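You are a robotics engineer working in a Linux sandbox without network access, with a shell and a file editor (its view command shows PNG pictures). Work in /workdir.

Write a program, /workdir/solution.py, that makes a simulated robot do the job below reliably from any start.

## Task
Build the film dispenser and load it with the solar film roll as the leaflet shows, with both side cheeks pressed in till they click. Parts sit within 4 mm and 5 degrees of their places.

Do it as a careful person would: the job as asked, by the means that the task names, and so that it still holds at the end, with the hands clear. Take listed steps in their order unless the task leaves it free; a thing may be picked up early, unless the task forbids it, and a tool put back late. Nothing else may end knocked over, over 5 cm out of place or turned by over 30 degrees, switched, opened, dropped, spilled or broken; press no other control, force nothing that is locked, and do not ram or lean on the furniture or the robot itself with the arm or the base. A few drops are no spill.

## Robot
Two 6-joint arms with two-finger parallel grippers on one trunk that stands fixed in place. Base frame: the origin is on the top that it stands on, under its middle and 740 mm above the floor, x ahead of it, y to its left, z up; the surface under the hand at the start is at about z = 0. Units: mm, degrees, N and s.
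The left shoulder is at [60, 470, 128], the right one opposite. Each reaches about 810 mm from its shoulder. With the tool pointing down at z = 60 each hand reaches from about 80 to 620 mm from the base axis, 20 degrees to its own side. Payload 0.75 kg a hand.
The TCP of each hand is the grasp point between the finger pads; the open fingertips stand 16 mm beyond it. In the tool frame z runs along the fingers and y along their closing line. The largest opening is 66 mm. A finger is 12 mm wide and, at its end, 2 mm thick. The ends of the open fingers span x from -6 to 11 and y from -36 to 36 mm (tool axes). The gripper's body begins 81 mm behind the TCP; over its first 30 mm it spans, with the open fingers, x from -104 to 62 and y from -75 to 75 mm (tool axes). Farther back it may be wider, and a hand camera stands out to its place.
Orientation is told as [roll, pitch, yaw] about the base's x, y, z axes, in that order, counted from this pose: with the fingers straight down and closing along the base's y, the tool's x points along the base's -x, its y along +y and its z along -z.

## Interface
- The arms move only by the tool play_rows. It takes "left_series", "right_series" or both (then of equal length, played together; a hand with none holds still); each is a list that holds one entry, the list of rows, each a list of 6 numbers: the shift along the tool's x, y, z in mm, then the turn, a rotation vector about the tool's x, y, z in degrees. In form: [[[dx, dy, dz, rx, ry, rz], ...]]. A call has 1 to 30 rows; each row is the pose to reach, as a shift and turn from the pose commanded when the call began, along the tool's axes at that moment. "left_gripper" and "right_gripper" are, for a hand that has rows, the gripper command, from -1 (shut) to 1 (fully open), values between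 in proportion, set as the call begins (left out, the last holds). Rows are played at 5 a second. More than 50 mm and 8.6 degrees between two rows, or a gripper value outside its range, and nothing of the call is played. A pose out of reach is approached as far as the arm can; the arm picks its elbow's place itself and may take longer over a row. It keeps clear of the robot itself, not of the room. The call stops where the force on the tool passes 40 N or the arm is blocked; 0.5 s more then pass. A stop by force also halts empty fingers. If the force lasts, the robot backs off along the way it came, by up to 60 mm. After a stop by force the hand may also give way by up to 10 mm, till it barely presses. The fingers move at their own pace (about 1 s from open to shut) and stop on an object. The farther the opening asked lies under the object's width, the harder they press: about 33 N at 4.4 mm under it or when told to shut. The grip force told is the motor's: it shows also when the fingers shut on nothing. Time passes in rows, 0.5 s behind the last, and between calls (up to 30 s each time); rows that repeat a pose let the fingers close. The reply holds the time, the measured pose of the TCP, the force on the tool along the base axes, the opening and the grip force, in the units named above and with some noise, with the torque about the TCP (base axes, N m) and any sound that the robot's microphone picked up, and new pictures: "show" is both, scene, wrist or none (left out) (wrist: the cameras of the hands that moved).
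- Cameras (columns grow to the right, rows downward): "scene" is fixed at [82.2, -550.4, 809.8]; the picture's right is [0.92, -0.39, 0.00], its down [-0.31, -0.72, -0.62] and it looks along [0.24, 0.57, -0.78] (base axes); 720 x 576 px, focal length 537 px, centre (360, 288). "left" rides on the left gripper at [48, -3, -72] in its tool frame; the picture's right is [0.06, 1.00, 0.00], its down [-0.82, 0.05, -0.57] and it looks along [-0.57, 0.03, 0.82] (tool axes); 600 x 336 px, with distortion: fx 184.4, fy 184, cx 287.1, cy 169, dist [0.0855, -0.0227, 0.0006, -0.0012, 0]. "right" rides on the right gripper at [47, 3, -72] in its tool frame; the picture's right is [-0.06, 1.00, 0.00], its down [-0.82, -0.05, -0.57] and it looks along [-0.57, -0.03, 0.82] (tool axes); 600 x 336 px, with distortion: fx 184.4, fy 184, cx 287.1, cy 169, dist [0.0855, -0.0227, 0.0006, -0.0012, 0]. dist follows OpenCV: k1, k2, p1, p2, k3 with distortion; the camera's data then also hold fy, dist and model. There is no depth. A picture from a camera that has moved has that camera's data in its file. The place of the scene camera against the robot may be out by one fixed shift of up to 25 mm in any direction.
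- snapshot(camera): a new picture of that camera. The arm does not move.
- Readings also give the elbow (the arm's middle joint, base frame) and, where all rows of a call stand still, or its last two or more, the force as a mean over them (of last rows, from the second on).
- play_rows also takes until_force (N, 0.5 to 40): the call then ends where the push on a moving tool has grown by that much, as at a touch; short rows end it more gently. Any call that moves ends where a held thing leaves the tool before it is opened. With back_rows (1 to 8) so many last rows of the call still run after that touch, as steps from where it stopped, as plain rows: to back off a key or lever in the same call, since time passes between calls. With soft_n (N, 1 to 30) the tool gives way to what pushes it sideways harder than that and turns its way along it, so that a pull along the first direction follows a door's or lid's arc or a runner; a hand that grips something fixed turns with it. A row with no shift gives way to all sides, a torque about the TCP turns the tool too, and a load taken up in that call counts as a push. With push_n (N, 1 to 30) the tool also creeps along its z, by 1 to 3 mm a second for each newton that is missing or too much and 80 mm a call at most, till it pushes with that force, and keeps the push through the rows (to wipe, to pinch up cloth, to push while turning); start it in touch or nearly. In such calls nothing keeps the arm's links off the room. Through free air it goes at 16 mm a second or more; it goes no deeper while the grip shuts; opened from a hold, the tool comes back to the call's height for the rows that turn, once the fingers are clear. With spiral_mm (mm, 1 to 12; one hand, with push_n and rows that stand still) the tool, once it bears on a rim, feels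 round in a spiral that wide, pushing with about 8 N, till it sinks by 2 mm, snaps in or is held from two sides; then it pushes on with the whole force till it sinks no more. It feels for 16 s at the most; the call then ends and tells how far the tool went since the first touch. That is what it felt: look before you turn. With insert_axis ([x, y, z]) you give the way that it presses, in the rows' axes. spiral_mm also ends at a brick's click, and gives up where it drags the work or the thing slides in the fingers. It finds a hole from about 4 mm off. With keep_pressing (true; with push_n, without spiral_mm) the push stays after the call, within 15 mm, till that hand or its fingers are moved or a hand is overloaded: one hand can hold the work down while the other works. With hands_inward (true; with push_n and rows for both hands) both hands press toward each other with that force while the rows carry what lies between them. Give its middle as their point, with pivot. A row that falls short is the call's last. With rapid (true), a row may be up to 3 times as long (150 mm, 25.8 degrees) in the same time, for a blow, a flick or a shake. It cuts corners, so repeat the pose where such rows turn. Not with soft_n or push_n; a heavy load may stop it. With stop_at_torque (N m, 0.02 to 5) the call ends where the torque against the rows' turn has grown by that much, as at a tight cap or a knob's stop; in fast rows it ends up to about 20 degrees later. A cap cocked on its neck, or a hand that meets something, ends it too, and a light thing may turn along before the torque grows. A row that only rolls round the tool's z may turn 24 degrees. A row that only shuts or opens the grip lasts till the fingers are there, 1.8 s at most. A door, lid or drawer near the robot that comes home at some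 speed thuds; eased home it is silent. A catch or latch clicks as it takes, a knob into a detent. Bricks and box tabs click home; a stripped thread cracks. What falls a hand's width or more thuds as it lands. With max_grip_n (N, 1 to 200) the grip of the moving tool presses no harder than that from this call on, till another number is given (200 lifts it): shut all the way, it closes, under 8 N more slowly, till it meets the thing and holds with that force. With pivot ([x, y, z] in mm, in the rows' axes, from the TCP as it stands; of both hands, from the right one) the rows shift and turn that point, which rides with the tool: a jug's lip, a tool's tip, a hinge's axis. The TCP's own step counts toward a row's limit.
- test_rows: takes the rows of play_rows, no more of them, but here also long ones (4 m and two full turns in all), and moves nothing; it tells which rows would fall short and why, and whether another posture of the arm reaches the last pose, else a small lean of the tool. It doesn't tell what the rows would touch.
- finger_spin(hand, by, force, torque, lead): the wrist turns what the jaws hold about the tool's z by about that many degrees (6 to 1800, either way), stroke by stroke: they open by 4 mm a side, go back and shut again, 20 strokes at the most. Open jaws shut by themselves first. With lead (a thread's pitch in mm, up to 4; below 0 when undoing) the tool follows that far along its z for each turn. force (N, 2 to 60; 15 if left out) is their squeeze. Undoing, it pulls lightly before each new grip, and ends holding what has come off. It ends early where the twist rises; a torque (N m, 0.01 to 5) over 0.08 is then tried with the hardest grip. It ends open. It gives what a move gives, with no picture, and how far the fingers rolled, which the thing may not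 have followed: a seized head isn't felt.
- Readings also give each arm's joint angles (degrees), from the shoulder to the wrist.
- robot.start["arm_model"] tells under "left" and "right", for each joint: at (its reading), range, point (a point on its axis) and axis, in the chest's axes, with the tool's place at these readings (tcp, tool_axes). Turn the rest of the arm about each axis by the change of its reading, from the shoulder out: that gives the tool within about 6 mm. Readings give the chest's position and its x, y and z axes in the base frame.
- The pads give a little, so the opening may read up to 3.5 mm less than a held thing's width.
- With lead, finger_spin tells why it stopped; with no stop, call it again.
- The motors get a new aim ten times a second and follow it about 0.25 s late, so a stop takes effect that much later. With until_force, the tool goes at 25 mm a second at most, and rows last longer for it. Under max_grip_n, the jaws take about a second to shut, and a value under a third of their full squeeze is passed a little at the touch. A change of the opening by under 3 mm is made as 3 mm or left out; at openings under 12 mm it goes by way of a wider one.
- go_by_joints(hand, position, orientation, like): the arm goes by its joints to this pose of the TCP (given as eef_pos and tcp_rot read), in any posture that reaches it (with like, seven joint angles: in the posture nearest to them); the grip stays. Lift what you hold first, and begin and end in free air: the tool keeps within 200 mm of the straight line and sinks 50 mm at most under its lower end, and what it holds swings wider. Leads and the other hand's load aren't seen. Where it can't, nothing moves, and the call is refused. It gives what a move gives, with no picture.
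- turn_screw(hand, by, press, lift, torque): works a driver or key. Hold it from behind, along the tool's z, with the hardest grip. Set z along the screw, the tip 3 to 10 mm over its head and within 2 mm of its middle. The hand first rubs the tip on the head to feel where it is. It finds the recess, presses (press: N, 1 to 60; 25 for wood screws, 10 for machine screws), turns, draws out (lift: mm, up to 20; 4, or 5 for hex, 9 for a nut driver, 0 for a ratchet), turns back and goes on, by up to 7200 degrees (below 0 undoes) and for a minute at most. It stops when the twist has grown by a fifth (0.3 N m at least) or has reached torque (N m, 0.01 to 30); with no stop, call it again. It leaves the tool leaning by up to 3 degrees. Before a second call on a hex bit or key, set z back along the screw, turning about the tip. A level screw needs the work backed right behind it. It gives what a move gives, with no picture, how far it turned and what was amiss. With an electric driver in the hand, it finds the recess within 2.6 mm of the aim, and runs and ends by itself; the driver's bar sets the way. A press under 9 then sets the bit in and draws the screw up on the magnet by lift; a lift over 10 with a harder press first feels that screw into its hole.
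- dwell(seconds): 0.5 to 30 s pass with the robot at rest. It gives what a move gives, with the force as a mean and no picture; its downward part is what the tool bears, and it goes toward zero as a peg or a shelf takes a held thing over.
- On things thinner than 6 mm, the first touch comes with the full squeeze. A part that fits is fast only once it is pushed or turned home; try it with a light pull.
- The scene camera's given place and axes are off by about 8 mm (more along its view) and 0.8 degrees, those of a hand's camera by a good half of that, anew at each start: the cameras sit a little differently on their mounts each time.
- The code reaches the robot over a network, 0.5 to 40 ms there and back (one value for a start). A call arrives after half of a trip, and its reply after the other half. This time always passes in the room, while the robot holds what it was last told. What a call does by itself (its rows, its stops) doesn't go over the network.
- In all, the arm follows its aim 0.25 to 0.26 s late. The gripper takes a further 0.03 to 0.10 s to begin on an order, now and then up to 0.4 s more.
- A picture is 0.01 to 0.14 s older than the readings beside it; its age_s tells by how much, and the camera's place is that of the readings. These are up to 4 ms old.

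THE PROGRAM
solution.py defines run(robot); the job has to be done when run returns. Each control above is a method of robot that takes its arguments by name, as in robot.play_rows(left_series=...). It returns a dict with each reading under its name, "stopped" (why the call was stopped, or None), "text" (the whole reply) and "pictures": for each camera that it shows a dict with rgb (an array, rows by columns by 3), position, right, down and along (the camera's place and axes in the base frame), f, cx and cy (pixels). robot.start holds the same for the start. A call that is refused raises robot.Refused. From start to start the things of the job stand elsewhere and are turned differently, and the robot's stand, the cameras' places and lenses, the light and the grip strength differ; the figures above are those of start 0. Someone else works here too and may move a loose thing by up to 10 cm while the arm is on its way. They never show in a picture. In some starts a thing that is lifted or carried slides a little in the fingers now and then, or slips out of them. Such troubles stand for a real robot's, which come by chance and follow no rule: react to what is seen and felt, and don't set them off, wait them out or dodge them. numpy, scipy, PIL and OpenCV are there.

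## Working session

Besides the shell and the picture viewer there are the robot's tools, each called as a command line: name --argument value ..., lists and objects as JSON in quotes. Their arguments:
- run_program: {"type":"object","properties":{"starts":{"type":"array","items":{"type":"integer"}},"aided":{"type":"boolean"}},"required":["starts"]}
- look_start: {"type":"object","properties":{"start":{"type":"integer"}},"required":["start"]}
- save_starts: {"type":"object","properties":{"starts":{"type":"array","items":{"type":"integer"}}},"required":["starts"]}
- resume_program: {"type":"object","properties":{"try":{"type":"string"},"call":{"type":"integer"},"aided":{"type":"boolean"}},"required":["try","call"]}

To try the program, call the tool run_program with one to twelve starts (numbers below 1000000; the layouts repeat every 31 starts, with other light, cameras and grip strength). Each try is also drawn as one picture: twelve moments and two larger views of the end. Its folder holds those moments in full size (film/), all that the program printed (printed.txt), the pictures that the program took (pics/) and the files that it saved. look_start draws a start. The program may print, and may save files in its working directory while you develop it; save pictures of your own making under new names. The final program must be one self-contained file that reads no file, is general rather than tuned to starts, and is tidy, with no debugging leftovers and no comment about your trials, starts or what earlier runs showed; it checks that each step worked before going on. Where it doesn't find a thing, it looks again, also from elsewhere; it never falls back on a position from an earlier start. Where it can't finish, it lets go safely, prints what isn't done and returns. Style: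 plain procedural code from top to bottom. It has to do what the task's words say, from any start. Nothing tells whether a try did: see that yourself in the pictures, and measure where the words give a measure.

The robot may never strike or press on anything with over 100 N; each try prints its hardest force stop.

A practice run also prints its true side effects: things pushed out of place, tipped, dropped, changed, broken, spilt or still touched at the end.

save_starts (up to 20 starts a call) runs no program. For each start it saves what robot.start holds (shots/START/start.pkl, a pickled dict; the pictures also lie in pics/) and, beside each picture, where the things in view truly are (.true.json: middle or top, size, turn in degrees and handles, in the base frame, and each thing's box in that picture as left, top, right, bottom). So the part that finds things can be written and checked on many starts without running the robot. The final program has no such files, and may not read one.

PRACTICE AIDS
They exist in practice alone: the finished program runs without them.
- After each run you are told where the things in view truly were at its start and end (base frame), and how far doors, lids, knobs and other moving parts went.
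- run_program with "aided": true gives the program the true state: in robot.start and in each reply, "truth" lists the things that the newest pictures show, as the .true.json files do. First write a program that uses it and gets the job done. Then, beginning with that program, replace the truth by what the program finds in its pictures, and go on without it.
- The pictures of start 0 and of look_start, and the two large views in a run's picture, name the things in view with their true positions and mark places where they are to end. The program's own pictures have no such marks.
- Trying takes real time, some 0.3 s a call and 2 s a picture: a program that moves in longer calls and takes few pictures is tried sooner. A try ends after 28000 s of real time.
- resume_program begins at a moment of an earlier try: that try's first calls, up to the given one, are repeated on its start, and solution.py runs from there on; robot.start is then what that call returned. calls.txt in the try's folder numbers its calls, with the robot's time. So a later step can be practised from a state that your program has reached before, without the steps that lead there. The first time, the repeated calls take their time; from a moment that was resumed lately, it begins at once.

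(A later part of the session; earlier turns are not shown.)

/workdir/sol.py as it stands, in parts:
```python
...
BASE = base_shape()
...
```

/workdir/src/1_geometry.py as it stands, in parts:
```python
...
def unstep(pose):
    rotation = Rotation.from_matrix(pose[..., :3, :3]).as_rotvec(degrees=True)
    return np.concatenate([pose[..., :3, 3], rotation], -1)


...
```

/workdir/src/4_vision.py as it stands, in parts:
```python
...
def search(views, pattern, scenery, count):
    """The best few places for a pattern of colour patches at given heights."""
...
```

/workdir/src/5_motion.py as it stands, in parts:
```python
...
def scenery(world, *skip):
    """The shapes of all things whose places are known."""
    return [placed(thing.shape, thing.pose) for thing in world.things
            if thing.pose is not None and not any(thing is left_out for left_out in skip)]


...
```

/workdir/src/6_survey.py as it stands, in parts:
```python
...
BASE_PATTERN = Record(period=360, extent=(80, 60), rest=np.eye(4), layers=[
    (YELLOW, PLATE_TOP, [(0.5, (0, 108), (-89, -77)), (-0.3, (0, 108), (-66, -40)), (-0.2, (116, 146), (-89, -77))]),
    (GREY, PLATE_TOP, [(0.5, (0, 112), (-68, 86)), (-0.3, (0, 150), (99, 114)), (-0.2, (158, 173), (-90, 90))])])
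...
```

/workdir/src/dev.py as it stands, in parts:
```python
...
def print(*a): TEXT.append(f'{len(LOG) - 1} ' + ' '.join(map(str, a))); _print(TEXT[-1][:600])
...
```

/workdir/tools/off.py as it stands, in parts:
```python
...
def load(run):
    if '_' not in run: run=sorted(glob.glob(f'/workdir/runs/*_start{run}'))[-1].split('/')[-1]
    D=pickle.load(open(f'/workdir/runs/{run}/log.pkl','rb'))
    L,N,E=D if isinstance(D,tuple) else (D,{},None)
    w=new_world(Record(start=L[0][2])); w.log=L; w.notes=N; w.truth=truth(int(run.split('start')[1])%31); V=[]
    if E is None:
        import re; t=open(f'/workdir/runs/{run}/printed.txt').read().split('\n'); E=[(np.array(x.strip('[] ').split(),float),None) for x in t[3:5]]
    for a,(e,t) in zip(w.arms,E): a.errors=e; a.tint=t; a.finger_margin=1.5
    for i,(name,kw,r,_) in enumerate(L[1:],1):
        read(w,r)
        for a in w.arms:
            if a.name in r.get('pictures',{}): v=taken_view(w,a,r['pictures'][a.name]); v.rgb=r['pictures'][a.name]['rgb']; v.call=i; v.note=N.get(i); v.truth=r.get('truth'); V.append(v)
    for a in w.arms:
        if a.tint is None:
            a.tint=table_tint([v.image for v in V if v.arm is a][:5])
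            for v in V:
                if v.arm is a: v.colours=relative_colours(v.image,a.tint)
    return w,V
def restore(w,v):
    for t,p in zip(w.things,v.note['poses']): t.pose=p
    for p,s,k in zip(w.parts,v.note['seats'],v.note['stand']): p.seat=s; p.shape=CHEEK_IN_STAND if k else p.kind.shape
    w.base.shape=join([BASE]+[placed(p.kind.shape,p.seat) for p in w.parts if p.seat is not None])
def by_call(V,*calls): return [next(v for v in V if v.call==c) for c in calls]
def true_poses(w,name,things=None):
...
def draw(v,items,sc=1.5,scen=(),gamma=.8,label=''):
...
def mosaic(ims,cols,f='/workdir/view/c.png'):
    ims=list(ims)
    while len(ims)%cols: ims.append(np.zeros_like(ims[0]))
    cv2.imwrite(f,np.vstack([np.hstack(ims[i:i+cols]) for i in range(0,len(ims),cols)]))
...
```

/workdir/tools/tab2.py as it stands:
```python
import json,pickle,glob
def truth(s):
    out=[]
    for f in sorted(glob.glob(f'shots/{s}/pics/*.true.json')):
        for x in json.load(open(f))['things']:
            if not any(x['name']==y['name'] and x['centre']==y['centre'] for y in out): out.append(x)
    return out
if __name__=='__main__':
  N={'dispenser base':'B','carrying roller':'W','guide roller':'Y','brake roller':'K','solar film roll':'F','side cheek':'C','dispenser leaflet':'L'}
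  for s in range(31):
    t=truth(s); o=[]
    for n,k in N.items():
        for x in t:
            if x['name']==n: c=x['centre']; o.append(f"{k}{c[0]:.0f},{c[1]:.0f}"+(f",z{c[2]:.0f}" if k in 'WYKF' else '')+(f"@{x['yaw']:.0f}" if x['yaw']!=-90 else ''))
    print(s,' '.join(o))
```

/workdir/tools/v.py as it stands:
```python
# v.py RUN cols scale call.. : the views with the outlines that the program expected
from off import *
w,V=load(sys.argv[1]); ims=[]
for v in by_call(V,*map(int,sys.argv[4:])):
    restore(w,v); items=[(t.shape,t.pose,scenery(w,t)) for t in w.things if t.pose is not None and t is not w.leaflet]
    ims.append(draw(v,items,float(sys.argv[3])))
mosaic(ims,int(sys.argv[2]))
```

View /workdir/runs/014_start12/film.png

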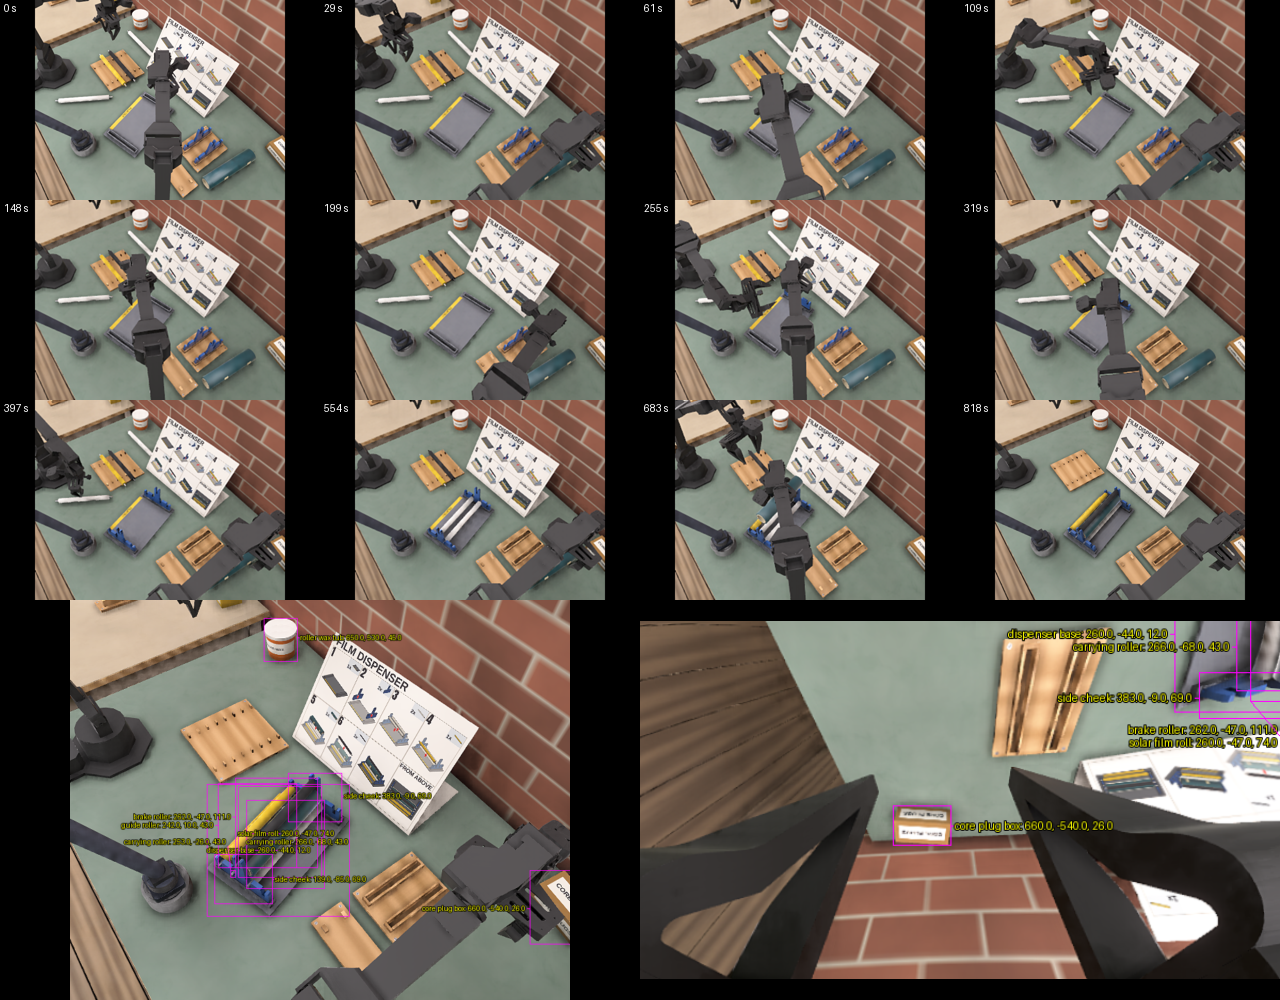

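```bash
cd /workdir; cut -c1-150 runs/014_start12/notes.txt | grep -v "base \|enter\|locate" | head -80; cp solution.py /workdir/keep_014.py
```

```text
  60 calibration 2.1 1.5 1.5 1.1 1.8 3.4 2.3 3.4 1.5 1.1 1.1 0.7 1.2 1.3 0.8 1.8 1.4 1.4 0.5 1.7 2.2
  60 PLAN side cheek right 7 lean/slide/rolls 10 0 0 0 
  63 above 0.3 0.9 1.2 -0.4 -0.1 -0.1 n112 sh0.90 sup0.88 sd 0.3 0.1 0.6
  68 shut 26.2 0.4 -0.4 0.5 0.0 -0.0 0.3
  70 lifted 0.0 -0.0 -0.1 -0.1 -0.0 0.2 n162 sh0.79 sup0.55 sd 0.2 0.1 0.2
  70 grip 0.0 -0.0 -0.1 -0.1 -0.0 0.2
  77 part -0.1 0.5 -0.4 -0.1 0.1 0.2 n265 sh0.85 sup0.55 sd 0.2 0.1 0.2
  77 miss -0.5 1.9 0.7 0.2 -0.0 0.1
  81 part 2.0 -0.3 -0.1 0.1 4.2 -0.1 n189 sh0.66 sup0.40 sd 0.3 0.1 0.2
  81 miss 2.3 -1.3 -2.2 -0.4 4.3 0.0
  87 part -2.0 0.3 -0.2 0.0 -4.1 0.1 n237 sh0.79 sup0.56 sd 0.2 0.1 0.2
  87 miss -2.4 1.4 4.3 0.1 -4.5 0.0
  93 part -0.4 -0.0 0.4 0.0 -0.2 -0.1 n200 sh0.65 sup0.47 sd 0.2 0.1 0.2
  93 miss -0.1 -0.3 1.4 0.0 -0.1 -0.1
  98 in -0.4 -0.3 2.2 
  99 press 6 -0.4 -0.1 1.8 0.2 0.0 -0.2 
  100 press 12 -0.0 0.1 0.3 0.7 0.4 -0.3 heard: snap
  106 part 0.1 -0.3 1.7 0.3 0.1 -0.4 n218 sh0.98 sup0.98 sd 0.3 0.1 0.6
  106 seated -0.1 -0.6 0.3 0.2 0.0 -0.3
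  109 PLAN side cheek right 0 lean/slide/rolls 0 0 0 0 
  112 above -0.1 1.1 1.3 -0.2 -0.0 -0.2 n111 sh0.86 sup0.78 sd 0.2 0.1 0.7
  118 shut 26.2 -0.6 -0.3 -0.5 0.0 0.1 -0.0
  120 lifted 0.4 0.4 -0.1 -0.1 -0.1 -0.1 n153 sh0.82 sup0.87 sd 0.2 0.1 0.2
  120 grip 0.4 0.4 -0.1 -0.1 -0.1 -0.1
  127 part -0.4 -0.4 0.2 0.1 -0.2 -0.1 n239 sh0.80 sup0.75 sd 0.2 0.1 0.2
  127 miss -0.8 1.8 2.4 -0.1 0.0 -0.1
  131 part 0.3 0.4 -0.5 -0.1 1.5 -0.1 n191 sh0.65 sup0.53 sd 0.2 0.1 0.2
  131 miss 0.4 -0.9 -1.7 0.0 1.5 0.2
  137 part 0.0 0.1 0.5 0.1 -1.3 0.1 n228 sh0.77 sup0.66 sd 0.2 0.1 0.2
  137 miss 0.4 2.9 -1.1 0.6 -1.6 -0.0
  143 part -0.3 -0.1 0.1 -0.1 -0.0 0.0 n226 sh0.76 sup0.73 sd 0.2 0.1 0.2
  143 miss 0.2 0.3 1.0 -0.1 -0.0 0.1
  148 in 0.9 0.4 1.8 
  149 press 6 -1.0 -0.1 1.5 -0.2 0.2 -0.2 
  150 press 12 -0.4 0.5 0.8 -0.2 0.2 -0.2 heard: snap
  156 part -0.1 -0.6 1.1 0.2 0.3 -0.1 n177 sh0.86 sup0.92 sd 0.3 0.1 0.7
  156 seated 0.3 -0.2 1.1 0.1 0.2 -0.1
  160 PLAN carrying roller left 12 lean/slide/rolls 5 0 0 -12 
  164 above -0.3 -0.1 0.9 0.0 0.0 0.1 n123 sh1.00 sup1.00 sd 2.5 0.1 1.6
  169 shut 21.1 -0.7 0.3 -0.4 -0.0 -0.0 -0.1
  171 lifted -4.1 1.3 0.7 -0.0 -0.8 -0.1 n100 sh0.96 sup0.98 sd 4.5 0.1 1.0
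  171 grip -4.1 1.3 0.7 -0.0 -0.8 -0.1
  179 part -1.5 1.1 -0.3 -0.0 -0.7 -0.1 n147 sh0.94 sup0.93 sd 1.0 0.1 0.4
  179 miss -2.6 0.8 -2.5 0.3 -0.2 -0.0
  185 part 0.1 0.0 0.1 -0.0 0.1 -0.1 n171 sh0.92 sup0.86 sd 0.9 0.1 0.4
  185 miss -0.5 0.3 -1.4 0.3 0.1 -0.2
  187 in -0.4 0.7 1.5 
  192 part 0.5 0.1 0.9 -0.0 -0.0 -0.0 n201 sh0.95 sup0.94 sd 0.6 0.1 0.4
  192 seated 0.3 0.0 0.0 -0.2 -0.1 -0.0
  196 PLAN carrying roller left 0 lean/slide/rolls 0 0 0 0 
  201 above -0.0 0.5 0.7 -0.0 0.0 0.1 n123 sh0.99 sup0.84 sd 2.4 0.1 1.6
  206 shut 21.0 -0.2 -0.1 -0.2 0.3 0.1 0.1
  208 lifted -4.8 1.9 1.4 -0.0 -0.7 -0.2 n95 sh0.92 sup0.98 sd 4.3 0.1 1.1
  208 grip -4.8 1.9 1.4 -0.0 -0.7 -0.2
  215 part 1.0 0.2 0.6 -0.0 -0.1 -0.2 n166 sh0.86 sup0.70 sd 1.0 0.1 0.5
  215 miss 0.9 -1.6 1.0 0.3 0.3 -0.4
  221 part -1.3 0.0 -0.3 -0.0 -0.3 0.0 n146 sh0.94 sup0.95 sd 1.1 0.1 0.5
  221 miss 0.2 -1.1 -0.9 -0.0 -0.2 0.1
  223 in -0.6 0.6 1.0 
  228 part 0.4 -0.6 1.9 0.0 -0.1 -0.1 n161 sh0.94 sup0.88 sd 1.1 0.1 0.7
  228 seated 1.0 -0.6 1.0 -0.1 -0.0 -0.0
  231 PLAN guide roller left 0 lean/slide/rolls 0 0 0 0 
  234 above -0.4 0.5 0.6 -0.0 0.1 -0.1 n122 sh0.98 sup0.98 sd 2.3 0.1 1.6
  239 shut 21.0 -0.1 -0.3 -0.0 0.2 0.2 -0.1
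  241 lifted 0.0 -0.0 -0.1 0.0 -0.0 0.0 n73 sh0.88 sup0.32 sd 3.8 0.1 1.0
  241 grip -34.6 1.9 -0.2 -0.0 0.2 -0.0
  249 part 15.6 0.2 -1.3 -0.0 -0.2 -0.1 n145 sh0.92 sup0.75 sd 1.1 0.1 0.5
  249 miss 35.1 -1.5 2.5 0.3 0.1 0.2
  255 part 0.4 0.1 -0.0 -0.0 -0.1 -0.1 n153 sh0.87 sup0.65 sd 1.1 0.1 0.5
  255 miss 0.1 0.0 0.3 -0.1 -0.1 0.1
  261 part -0.3 0.2 0.3 -0.0 0.1 -0.1 n153 sh0.94 sup0.79 sd 1.0 0.1 0.4
  261 miss -0.2 -0.4 2.2 0.1 0.3 -0.1
  263 in -0.2 0.1 1.0 
  268 part 0.6 0.2 1.2 0.0 -0.0 0.1 n155 sh0.99 sup0.99 sd 1.0 0.1 0.7
  268 seated 0.4 0.0 0.2 0.0 0.1 0.1
  272 PLAN film roll right 0 lean/slide/rolls 0 0 0 0 
  275 above -6.4 2.0 -4.0 -0.0 0.2 -0.4 n98 sh0.75 sup0.84 sd 2.2 0.1 1.1
  281 shut 50.9 -1.1 -0.5 0.4 -0.1 -0.2 0.2
  288 part -10.5 -0.2 2.8 -0.0 -2.1 0.5 n56 sh0.70 sup0.66 sd 1.3 1.0 1.3
  288 miss -11.2 0.9 7.0 0.1 -1.9 0.3
```

```bash
cd /workdir/tools && cat > t2.py <<'E'
from off import *
w,V=load('014_start9')
print([(v.call,v.arm.name) for v in V],[a.tint for a in w.arms])
mosaic([draw(v,[(BASE,true_poses(w,'base')[0])],.8) for v in V],3)
for a in w.arms:
    own=[v for v in V if v.arm is a]
    if own: print([(unstep(p.pose).round(),round(p.score,2)) for p in search(own,BASE_PATTERN,[],3)])
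E
python3 t2.py 2>&1 | tail -20
```

```text
Traceback (most recent call last):
  File "/workdir/tools/t2.py", line 2, in <module>
    w,V=load('014_start9')
        ~~~~^^^^^^^^^^^^^^
  File "/workdir/tools/off.py", line 20, in load
    a.tint=table_tint([v.image for v in V if v.arm is a][:5])
           ~~~~~~~~~~^^^^^^^^^^^^^^^^^^^^^^^^^^^^^^^^^^^^^^^^
  File "/workdir/sol.py", line 331, in table_tint
    red, blue, level = log_colours(np.array(images)[:, ::2, ::2]).reshape(-1, 3).T
                                   ~~~~~~~~~~~~~~~~^^^^^^^^^^^^^
IndexError: too many indices for array: array is 1-dimensional, but 3 were indexed
```

```bash
cd /workdir/tools && sed -i 's/        if a.tint is None:$/        if a.tint is None and any(v.arm is a for v in V):/' off.py && python3 t2.py 2>&1 | tail -20
```

```text
[(4, 'left'), (6, 'left'), (8, 'left'), (10, 'left'), (13, 'left')] [array([-0.07, -0.09], dtype=float32), None]
Traceback (most recent call last):
  File "/workdir/tools/t2.py", line 4, in <module>
    mosaic([draw(v,[(BASE,true_poses(w,'base')[0])],.8) for v in V],3)
                          ~~~~~~~~~~~~~~~~~~~~^^^
IndexError: list index out of range
```

View /workdir/view/c.png

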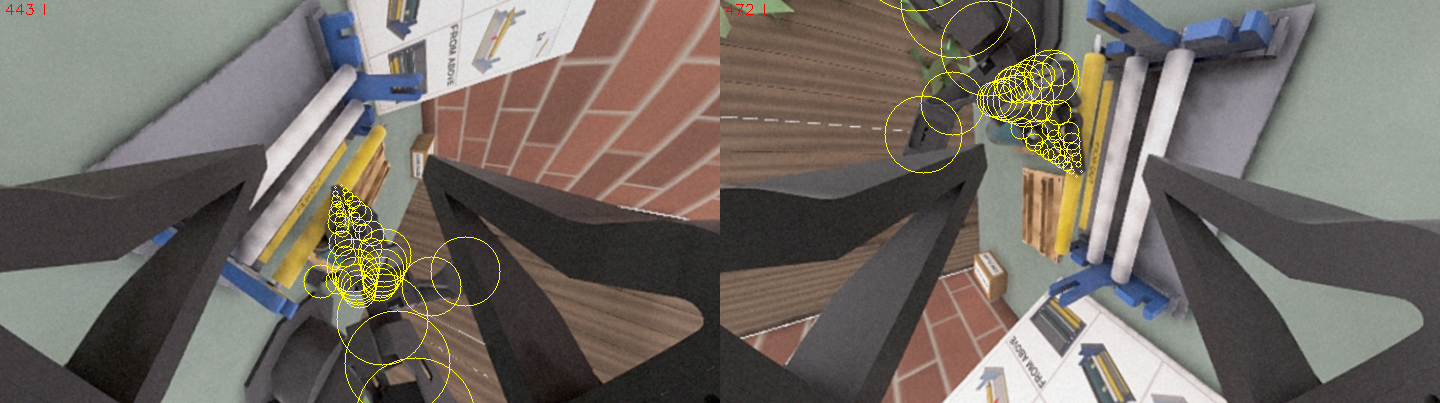

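```bash
cd /workdir/tools && cat tab2.py | head -30; python3 -c "
from off import *
w,V=load('014_start9')
print(w.truth[:2]); print(V[0].truth[:2] if V[0].truth else None)"
```

```text
import json,pickle,glob
def truth(s):
    out=[]
    for f in sorted(glob.glob(f'shots/{s}/pics/*.true.json')):
        for x in json.load(open(f))['things']:
            if not any(x['name']==y['name'] and x['centre']==y['centre'] for y in out): out.append(x)
    return out
if __name__=='__main__':
  N={'dispenser base':'B','carrying roller':'W','guide roller':'Y','brake roller':'K','solar film roll':'F','side cheek':'C','dispenser leaflet':'L'}
  for s in range(31):
    t=truth(s); o=[]
    for n,k in N.items():
        for x in t:
            if x['name']==n: c=x['centre']; o.append(f"{k}{c[0]:.0f},{c[1]:.0f}"+(f",z{c[2]:.0f}" if k in 'WYKF' else '')+(f"@{x['yaw']:.0f}" if x['yaw']!=-90 else ''))
    print(s,' '.join(o))
[]
[{'name': 'dispenser base', 'centre': [305.0, -125.0, 12.0], 'size': [300.0, 185.0, 23.0], 'yaw': 3.0, 'tilt': 0, 'foot_top_z': [0.0, 23.0]}, {'name': 'carrying roller', 'centre': [91.0, 190.0, 11.0], 'size': [276.0, 22.0, 22.0], 'yaw': -93.0, 'tilt': 22, 'foot_top_z': [-3.0, 25.0]}]
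```

```bash
cd /workdir/tools && sed -i "s#f'shots/{s}#f'/workdir/shots/{s}#" tab2.py && python3 t2.py 2>&1 | tail -20
```

```text
[(4, 'left'), (6, 'left'), (8, 'left'), (10, 'left'), (13, 'left')] [array([-0.07, -0.09], dtype=float32), None]
[(array([316., -68.,   0.,   0.,   0., 176.]), np.float32(1.31)), (array([236., -64.,   0.,   0.,   0., 172.]), np.float32(0.77)), (array([316., 112.,   0.,   0.,   0.,   4.]), np.float32(0.75))]
```

View /workdir/view/c.png

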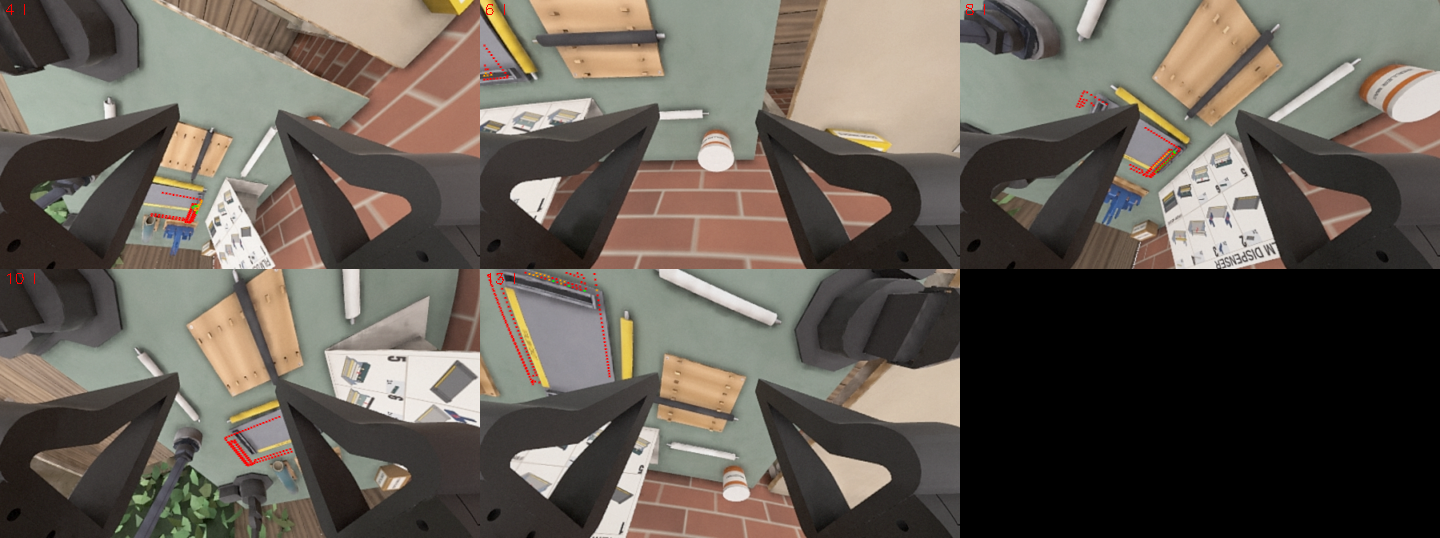

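```bash
cd /workdir && cut -c1-150 runs/014_start0/notes.txt | head -42; cd tools; python3 v.py 014_start0 2 1.2 71 72 79 80
```

```text
  25 locate leaflet 596.4 0.7 1.6 -0.3 0.2 -84.1 n368 sh0.84 sup0.54 sd 0.7 0.7 0.7
  64 calibration 1.1 1.1 0.9 1.0 1.5 1.2 1.0 1.0 0.9 1.0 0.8 1.0 0.6 1.5 1.2 0.8 0.9 1.0 1.4 1.1 0.9
  64 locate side cheek 405.3 -273.2 80.5 0.3 0.0 90.8 n459 sh0.84 sup0.91 sd 0.5 0.4 0.6
  64 locate side cheek 406.1 -343.3 80.8 0.2 -0.0 90.7 n373 sh0.97 sup0.96 sd 0.6 0.5 0.7
  64 locate carrying roller 415.7 304.2 20.3 0.1 -0.1 90.9 n701 sh0.96 sup0.94 sd 0.6 0.5 0.6
  64 locate carrying roller 210.0 288.0 12.2 -0.3 0.3 88.5 n801 sh0.95 sup0.80 sd 0.6 0.4 0.7
  64 locate guide roller 305.3 302.5 19.7 0.2 -0.2 90.8 n713 sh0.87 sup0.76 sd 0.6 0.4 0.7
  64 locate film roll 177.9 -312.3 35.4 -4.5 0.9 160.4 n508 sh0.75 sup0.68 sd 0.5 0.5 0.6
  64 locate brake roller 360.8 303.3 19.1 -0.0 0.0 90.7 n622 sh0.87 sup0.77 sd 0.6 0.4 0.8
  64 PLAN side cheek right 0 lean/slide/rolls 0 0 0 0 
  67 above 0.4 0.9 0.4 -0.0 0.1 -0.1 n115 sh0.89 sup0.82 sd 0.2 0.1 0.7
  72 shut 26.0 0.2 -0.9 -1.0 -0.0 -0.0 -0.5
  74 lifted 0.6 0.2 0.1 -0.2 0.1 -0.5 n146 sh0.73 sup0.68 sd 0.2 0.1 0.2
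  74 grip 0.6 0.2 0.1 -0.2 0.1 -0.5
  80 part 0.1 -0.0 -0.1 0.0 0.1 0.0 n102 sh0.41 sup0.26 sd 0.3 0.1 0.3
  80 base 0.9 1.1 -0.8 0.0 0.0 0.1 n292 sh0.90 sup0.84 sd 0.2 0.4 0.4
80 While fitting the side cheek: the side cheek cannot be made out in the hand.
  91 part -0.0 -0.0 0.0 0.0 -0.1 0.0 n102 sh0.40 sup0.28 sd 0.3 0.1 0.3
  91 base -0.1 -0.0 -0.8 0.1 0.1 0.0 n278 sh0.95 sup0.85 sd 0.2 0.4 0.4
91 While fitting the side cheek: the side cheek cannot be made out in the hand.
  101 part 0.8 0.8 0.3 0.1 -0.0 -0.5 n113 sh0.46 sup0.27 sd 0.3 0.1 0.2
  101 base 0.1 -0.1 -0.6 -0.0 0.0 -0.0 n303 sh0.97 sup0.98 sd 0.2 0.4 0.4
  101 miss 1.1 0.3 3.6 -0.1 0.2 -0.5
  105 part -0.5 0.1 -0.1 -0.1 -0.9 -0.0 n87 sh0.36 sup0.22 sd 0.3 0.1 0.3
  105 base 0.0 0.2 -0.6 -0.0 -0.1 0.1 n241 sh0.86 sup0.89 sd 0.2 0.4 0.4
105 While fitting the side cheek: the side cheek cannot be made out in the hand.
  115 part 0.3 0.3 0.1 -0.3 -1.5 0.8 n80 sh0.34 sup0.21 sd 0.3 0.2 0.3
  115 base 0.3 0.0 -1.5 0.1 -0.0 -0.1 n282 sh0.89 sup0.81 sd 0.2 0.3 0.4
115 While fitting the side cheek: the side cheek cannot be made out in the hand.
  126 part 0.5 -0.1 0.1 0.1 -0.9 0.9 n84 sh0.35 sup0.24 sd 0.4 0.2 0.3
  126 base -0.2 -0.2 -1.2 0.0 -0.0 -0.0 n372 sh0.95 sup0.97 sd 0.2 0.3 0.4
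126 While fitting the side cheek: the side cheek cannot be made out in the hand.
  137 part 0.0 0.1 -0.1 -0.0 -0.1 -0.0 n104 sh0.43 sup0.28 sd 0.3 0.2 0.3
  137 base -0.2 0.2 -0.3 0.1 0.1 0.0 n364 sh0.97 sup0.92 sd 0.2 0.4 0.4
137 While fitting the side cheek: the side cheek cannot be made out in the hand.
  147 part 0.4 -0.2 -0.4 0.1 -0.0 0.1 n122 sh0.47 sup0.30 sd 0.3 0.1 0.3
  147 base -0.1 0.0 -0.4 0.1 0.2 0.0 n280 sh0.95 sup0.86 sd 0.1 0.4 0.4
  147 miss -2.4 0.4 2.7 -0.4 0.2 0.0
  153 part -0.3 0.5 0.1 -0.1 -0.1 -0.0 n124 sh0.47 sup0.30 sd 0.3 0.1 0.3
  153 base -0.2 0.2 -0.2 0.1 0.2 -0.0 n260 sh0.98 sup0.93 sd 0.1 0.4 0.4
  153 miss 0.7 -0.7 -0.8 0.0 0.1 -0.4
  157 part 0.4 0.1 0.3 -0.2 -2.8 -1.7 n79 sh0.33 sup0.28 sd 0.3 0.2 0.3Traceback (most recent call last):
  File "/workdir/tools/v.py", line 4, in <module>
    for v in by_call(V,*map(int,sys.argv[4:])):
             ~~~~~~~^^^^^^^^^^^^^^^^^^^^^^^^^^
  File "/workdir/tools/off.py", line 28, in by_call
    def by_call(V,*calls): return [next(v for v in V if v.call==c) for c in calls]
                                   ~~~~^^^^^^^^^^^^^^^^^^^^^^^^^^^
StopIteration
```

```bash
cd /workdir/tools; python3 v.py 014_start0 2 1.3 79 80 104 105
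```

```text
(no output)
```

View /workdir/view/c.png

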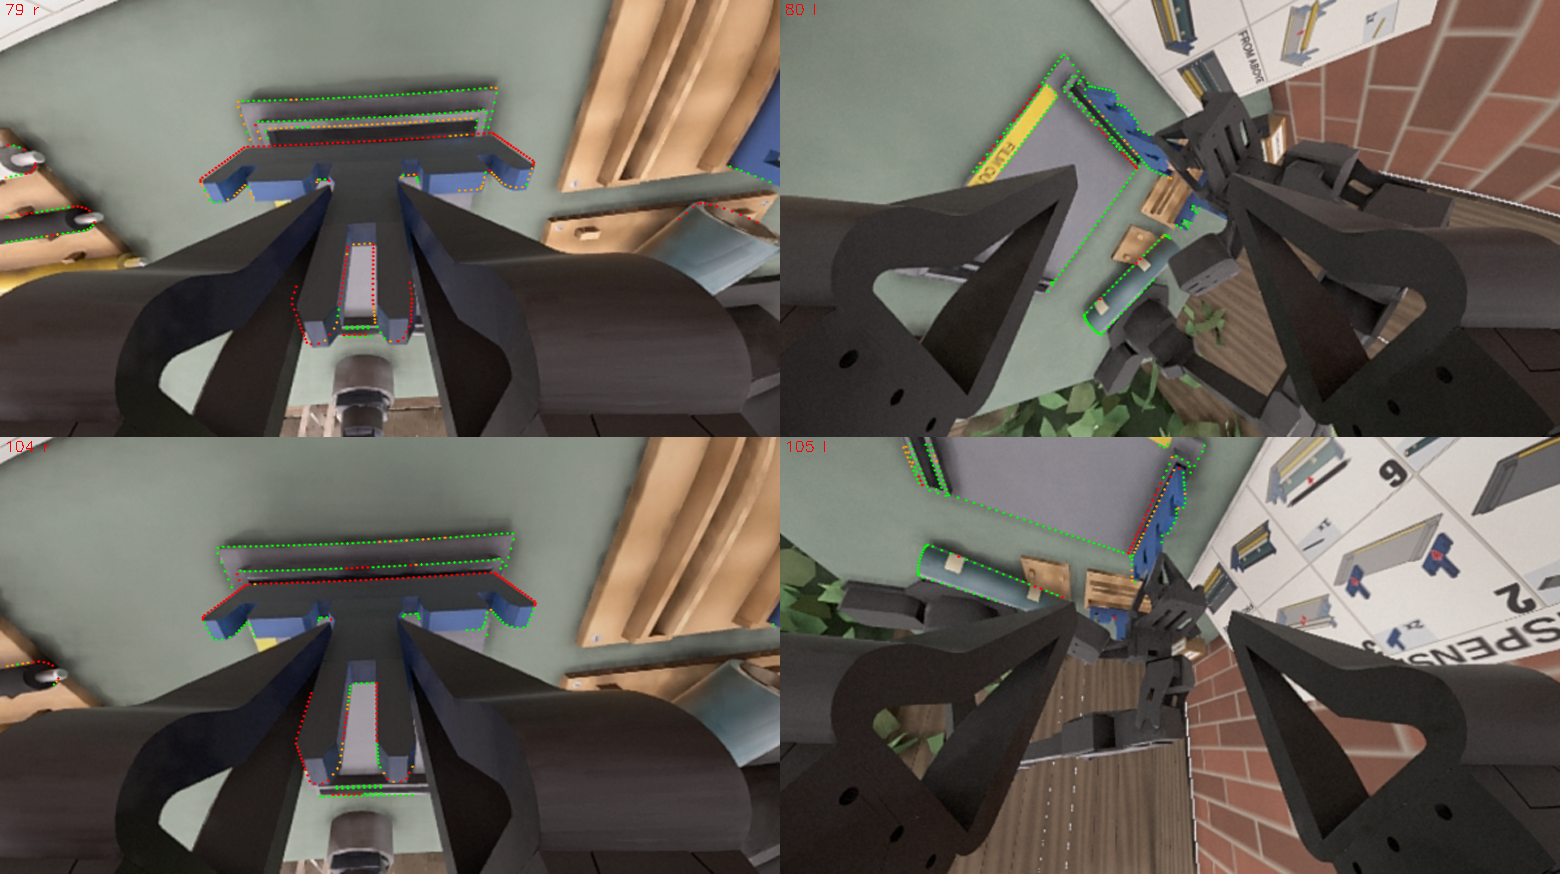

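```bash
cd /workdir/tools; cat sights.py; cat > t3.py <<'E'
from off import *
ims=[]
for run,calls in (('014_start12',(76,80,86,130,136)),('014_start0',(104,))):
  w,V=load(run)
  for v in by_call(V,*calls):
    restore(w,v); items=[(t.shape,t.pose,scenery(w,t)) for t in w.things if t.pose is not None and t is not w.leaflet]
    ims.append(draw(v,items,2.4,gamma=.6)[150:700,330:1100])
mosaic(ims,2)
E
python3 t3.py
```

```text
# sights.py RUN.. : refit every logged sight; seated ones (S) should come out near zero
from off import *
def pairs(V):
    for a,b in zip(V,V[1:]):
        if b.call==a.call+1 and 'sight' in a.note['where'] and 'sight' in b.note['where']: yield a,b
def subject(w,a):
    ld=a.note['loads'][a.arm.name=='right']
    if ld: return w.parts[ld[0]],True
    return min([p for p in w.parts if p.pose is not None],key=lambda p:norm(p.pose[:2,3]-w.base.pose[:2,3])),False
if __name__=='__main__':
  for run in sys.argv[2:]:
    w,V=load(run); print(run); last=None
    for a,b in pairs(V):
        restore(w,b); p,held=subject(w,a)
        if (held and last is p and sys.argv[1]=='few') or (run=='013_start12' and a.call>205): continue
        last=p; sp=p.kind.spread_in_hand if held else (1.5,4,4,.01 if p.kind.round else 2,2,2)
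        f,g=fit([a,b],[guess(p.shape,p.pose,sp),guess(w.base.shape,w.base.pose,BASE_SPREAD)],scenery(w,p,w.base),trusted=a)
        rel=unstep(inv(g.pose@inv(w.base.pose)@p.pose)@f.pose)
        print(b.call,p.kind.name[:5],'H' if held else 'S',' '.join(f'{x:5.1f}' for x in rel),f'| n{f.count} {f.share:.2f} {f.support:.2f} | n{g.count} {g.share:.2f} {g.support:.2f}')
```

View /workdir/view/c.png

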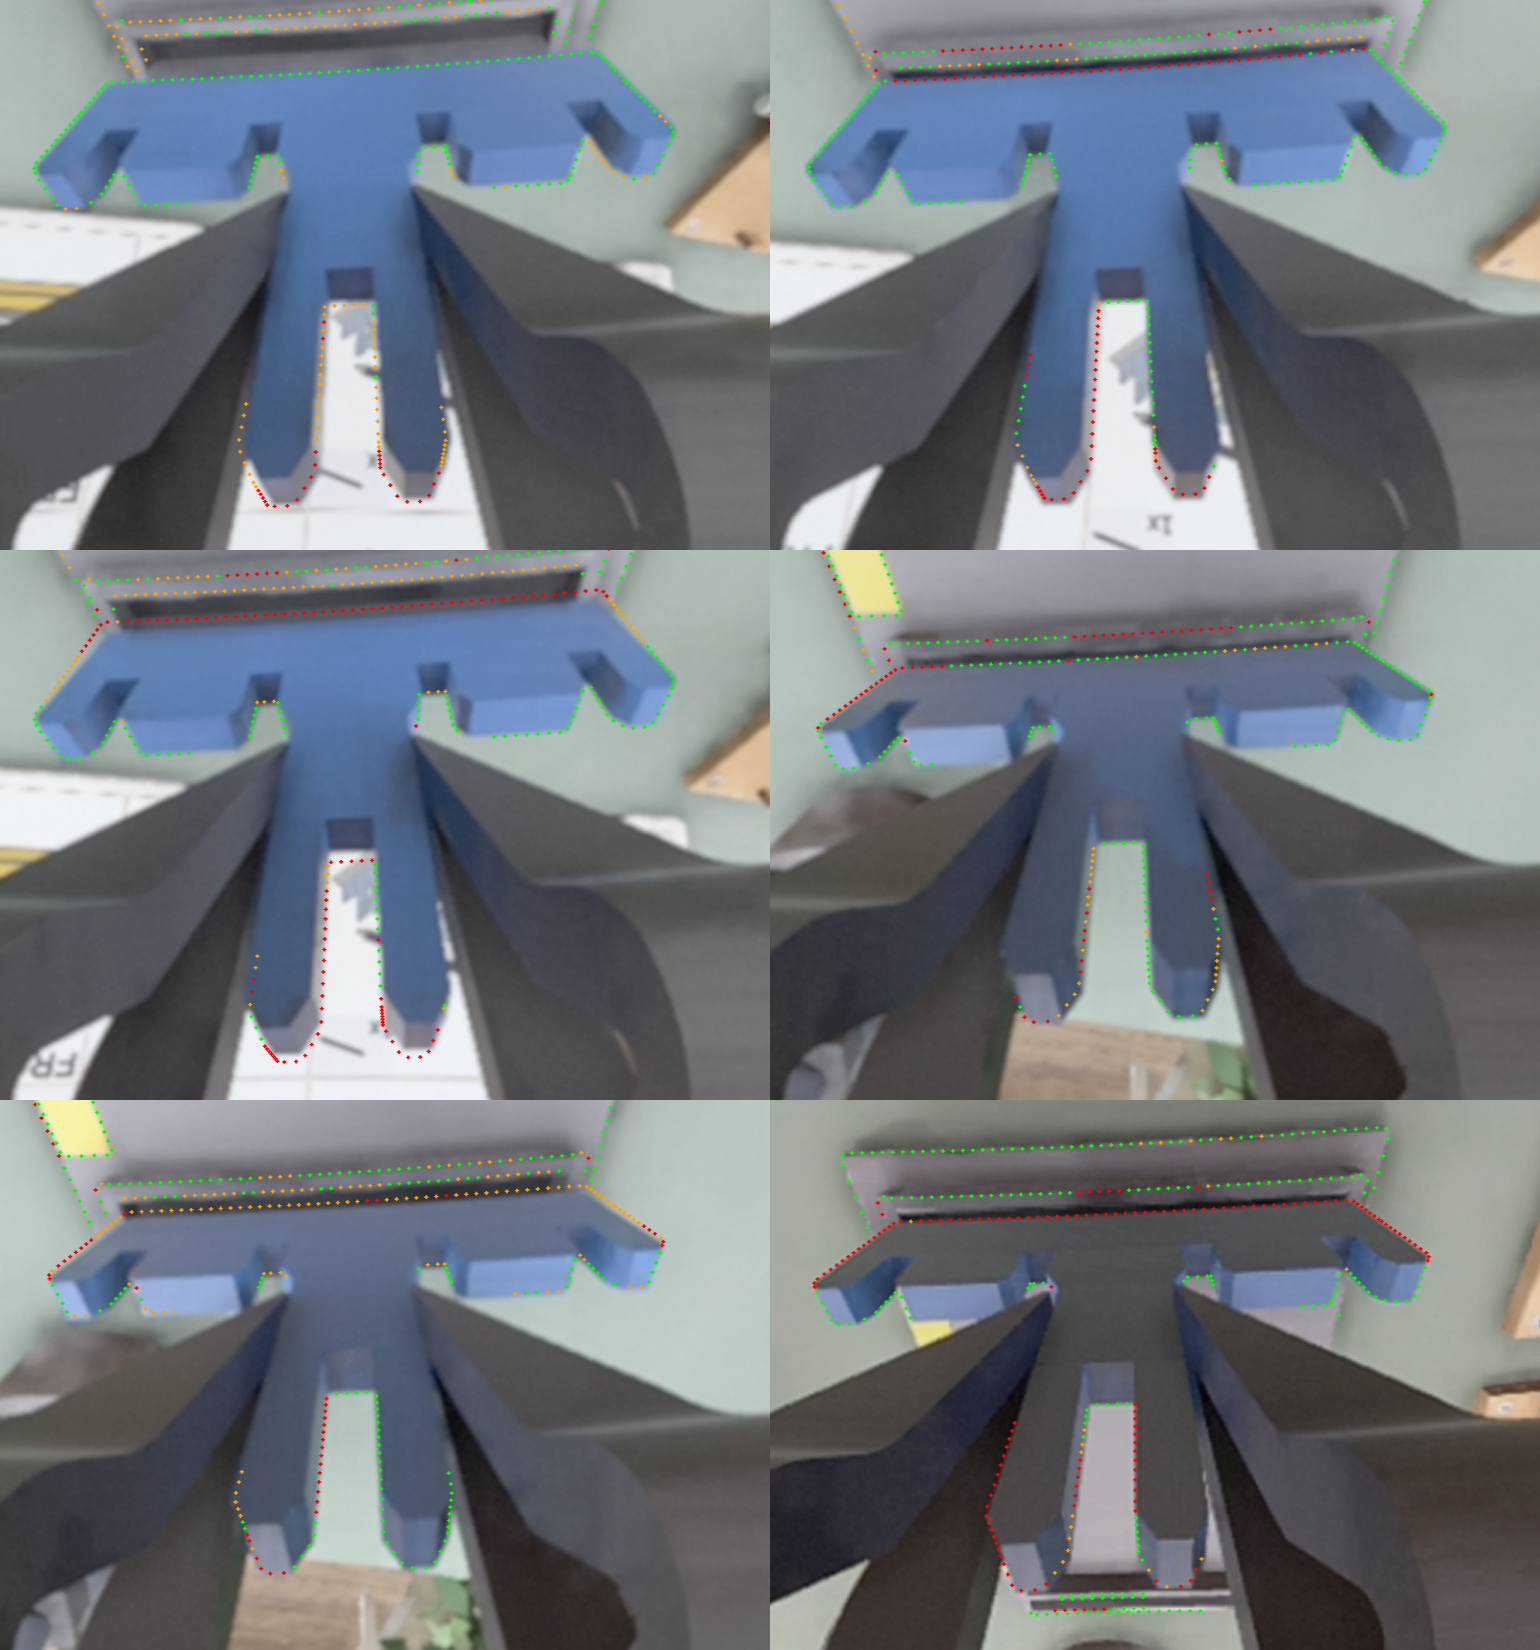

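```bash
cd /workdir && awk '$1>=60 && $1<=235' runs/014_start30/notes.txt | cut -c1-140 | grep -v " base \| enter\| press\| miss\| part" | head -50; echo; awk '$1>=140 && $1<=250' runs/014_start2/notes.txt | cut -c1-140 | grep -v " base "
```

```text
  62 calibration 2.1 1.7 1.3 1.7 3.7 2.8 2.0 1.8 2.7 1.3 1.2 1.4 1.0 0.5 1.0 1.2 1.4 1.8 2.1 2.0 2.5
  62 locate side cheek 457.4 -225.8 80.7 0.2 0.1 90.1 n545 sh0.82 sup0.79 sd 0.4 0.3 0.5
  62 locate side cheek 457.4 -295.9 80.3 -0.1 0.2 -90.1 n362 sh0.96 sup0.97 sd 0.5 0.4 0.6
  62 locate carrying roller 509.2 277.4 12.9 0.1 -0.1 87.5 n694 sh0.93 sup0.79 sd 0.5 0.5 0.8
  62 locate carrying roller 266.4 377.4 14.3 -0.5 0.6 85.0 n302 sh0.89 sup0.59 sd 0.7 0.5 1.0
  62 locate guide roller 364.5 349.8 22.2 0.4 -0.4 90.1 n494 sh0.86 sup0.69 sd 0.6 0.5 1.3
  62 locate film roll 222.3 -280.5 35.7 0.3 -2.4 17.9 n565 sh0.76 sup0.63 sd 0.4 0.5 0.6
  62 locate brake roller 419.9 349.8 21.1 0.1 -0.1 90.0 n448 sh0.86 sup0.71 sd 0.6 0.5 1.0
  62 PLAN side cheek right 37 lean/slide/rolls 50 0 0 0 
  66 above -0.0 0.0 0.0 0.0 0.0 -0.1 n21 sh0.64 sup0.65 sd 1.4 0.2 0.8
66 While fitting the side cheek: the side cheek is not where it was.
  76 locate side cheek 457.0 -295.4 80.0 -0.3 0.3 -89.9 n223 sh0.94 sup0.93 sd 0.7 0.7 1.1
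  77 PLAN side cheek right 37 lean/slide/rolls 50 0 0 0 
  81 above -0.0 -0.0 -0.1 -0.0 0.0 -0.0 n19 sh0.59 sup0.60 sd 1.5 0.2 0.9
81 While fitting the side cheek: the side cheek is not where it was.
  90 locate side cheek 457.1 -295.9 80.4 -0.5 0.3 -90.0 n232 sh0.94 sup0.95 sd 0.7 0.7 1.2
  91 PLAN side cheek right 37 lean/slide/rolls 50 0 0 0 
  95 above 1.1 0.5 -0.7 0.1 0.0 -0.0 n24 sh0.71 sup0.72 sd 1.4 0.2 0.8
  102 shut 26.2 -0.8 -0.7 -0.2 -0.3 0.1 -0.4
  104 lifted 0.2 0.2 0.4 0.3 0.0 -0.2 n237 sh0.83 sup0.87 sd 0.2 0.1 0.1
  104 grip 0.2 0.2 0.4 0.3 0.0 -0.2
  131 in 0.8 0.7 2.0 
  139 seated 0.7 -0.4 1.2 0.3 -0.3 -0.1
  142 PLAN side cheek right 0 lean/slide/rolls 0 0 0 0 
  145 above -0.1 -0.4 0.0 0.3 0.1 -0.0 n103 sh0.84 sup0.75 sd 0.3 0.1 0.8
  151 shut 26.2 -0.4 -1.1 0.7 0.1 0.1 -0.1
  153 lifted -0.1 0.3 0.8 0.1 -0.0 -0.2 n141 sh0.78 sup0.80 sd 0.2 0.1 0.2
  153 grip -0.1 0.3 0.8 0.1 -0.0 -0.2
  168 in -0.2 0.0 1.5 
  176 seated -0.2 0.1 -0.2 0.2 -0.1 -0.0
  179 PLAN carrying roller left 29 lean/slide/rolls 30 0 0 12 
  182 above -2.3 0.1 -0.0 0.0 0.2 0.1 n107 sh1.00 sup1.00 sd 3.0 0.1 1.4
186 While fitting the carrying roller: something is in the way of the left hand.
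  198 locate carrying roller 509.2 276.9 13.0 0.2 -0.2 87.6 n316 sh0.98 sup0.89 sd 1.1 0.7 0.9
  200 PLAN carrying roller left 29 lean/slide/rolls 30 0 0 12 
  203 above -2.5 0.1 -0.1 0.0 0.3 -0.1 n107 sh1.00 sup1.00 sd 3.0 0.1 1.4
207 While fitting the carrying roller: something is in the way of the left hand.
  220 locate carrying roller 509.2 277.5 12.8 -0.0 0.0 87.6 n318 sh0.98 sup0.84 sd 0.8 0.7 1.0
  222 PLAN carrying roller left 29 lean/slide/rolls 30 0 0 12 
  228 above -2.3 0.1 -0.2 -0.0 0.1 -0.0 n108 sh1.00 sup1.00 sd 3.1 0.1 1.4
235 While fitting the carrying roller: something is in the way of the left hand.

  145 part 0.3 -0.7 1.0 -0.4 -0.1 -0.1 n158 sh0.82 sup0.88 sd 0.2 0.2 0.2
  145 miss -1.3 0.2 0.5 -0.5 -0.5 -0.1
  149 part -0.5 0.3 -0.2 0.3 -0.1 -0.1 n123 sh0.61 sup0.62 sd 0.2 0.2 0.2
  149 miss 1.8 1.2 0.4 0.2 -0.1 0.5
  155 part -0.2 -1.1 -0.1 -2.0 1.6 -0.3 n146 sh0.71 sup0.71 sd 0.2 0.2 0.3
  155 miss -0.5 -1.1 -0.2 -2.1 1.9 -0.7
  161 part 0.2 0.8 0.3 1.7 -1.6 0.3 n119 sh0.59 sup0.59 sd 0.2 0.2 0.2
  161 miss -0.3 1.6 0.2 1.9 -1.9 0.5
  167 part -0.3 -0.9 -0.3 -1.5 1.7 -0.7 n152 sh0.73 sup0.73 sd 0.2 0.2 0.2
  167 miss -0.2 -0.9 -0.4 -1.5 2.0 -0.4
  172 enter 1.1 -0.7 0.6 -0.1 -0.1 -0.0
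173 While fitting the side cheek: something is in the way of the right hand.
  181 part 1.0 1.5 0.8 -0.6 -1.7 0.3 n165 sh0.84 sup0.94 sd 0.2 0.1 0.3
  181 miss 1.9 1.7 0.5 -0.6 -1.8 0.1
  185 part 0.1 0.1 -0.4 0.0 0.2 0.1 n169 sh0.86 sup0.87 sd 0.2 0.1 0.3
  185 miss -0.3 -0.0 -0.4 0.1 0.3 0.0
  189 part -1.0 -0.7 -0.6 -0.7 1.6 -0.3 n141 sh0.71 sup0.66 sd 0.3 0.2 0.3
  189 miss -0.2 -1.0 -0.8 -0.9 1.8 -0.2
  195 part 0.7 0.5 0.5 0.8 -1.6 0.4 n118 sh0.60 sup0.55 sd 0.2 0.2 0.3
  195 miss 0.2 0.6 0.5 0.7 -1.8 0.5
  201 part 0.3 0.0 -0.0 0.3 0.1 -0.1 n111 sh0.58 sup0.53 sd 0.2 0.2 0.3
  201 miss 1.7 -0.1 -0.0 0.0 -0.2 -0.5
  207 part -0.9 -0.8 -0.1 -1.0 1.8 -0.4 n137 sh0.71 sup0.68 sd 0.3 0.2 0.3
  207 miss -0.6 -1.8 -1.2 -1.3 1.6 -0.4
  212 enter 0.5 0.5 -0.5 0.2 -0.1 0.3
213 While fitting the side cheek: something is in the way of the right hand.
  221 part 0.8 0.5 0.7 0.3 -1.5 0.4 n122 sh0.64 sup0.61 sd 0.3 0.2 0.3
  221 miss -1.1 2.2 2.9 0.6 -1.7 0.2
  227 part -0.3 0.3 -0.5 0.2 0.2 -0.1 n160 sh0.82 sup0.84 sd 0.2 0.1 0.3
  227 miss -0.3 -0.4 0.3 0.1 0.4 -0.2
  231 part -0.9 -1.3 -0.2 -1.5 1.8 -0.6 n132 sh0.65 sup0.72 sd 0.3 0.2 0.3
  231 miss 0.1 -0.9 -1.2 -1.7 2.0 -0.6
  236 part 1.1 1.0 0.4 1.6 -1.9 0.7 n105 sh0.56 sup0.52 sd 0.3 0.2 0.3
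  236 miss 0.6 0.9 0.8 1.8 -1.9 0.6
  242 part -0.9 -0.2 0.1 -0.5 1.2 -1.1 n117 sh0.60 sup0.60 sd 0.3 0.2 0.3
  242 miss -0.5 0.1 0.6 -0.5 1.2 -1.4
  248 part 0.6 0.4 -0.2 0.7 -1.3 1.2 n119 sh0.62 sup0.56 sd 0.3 0.1 0.3
  248 miss 1.2 0.3 -0.3 0.8 -1.5 1.1
```

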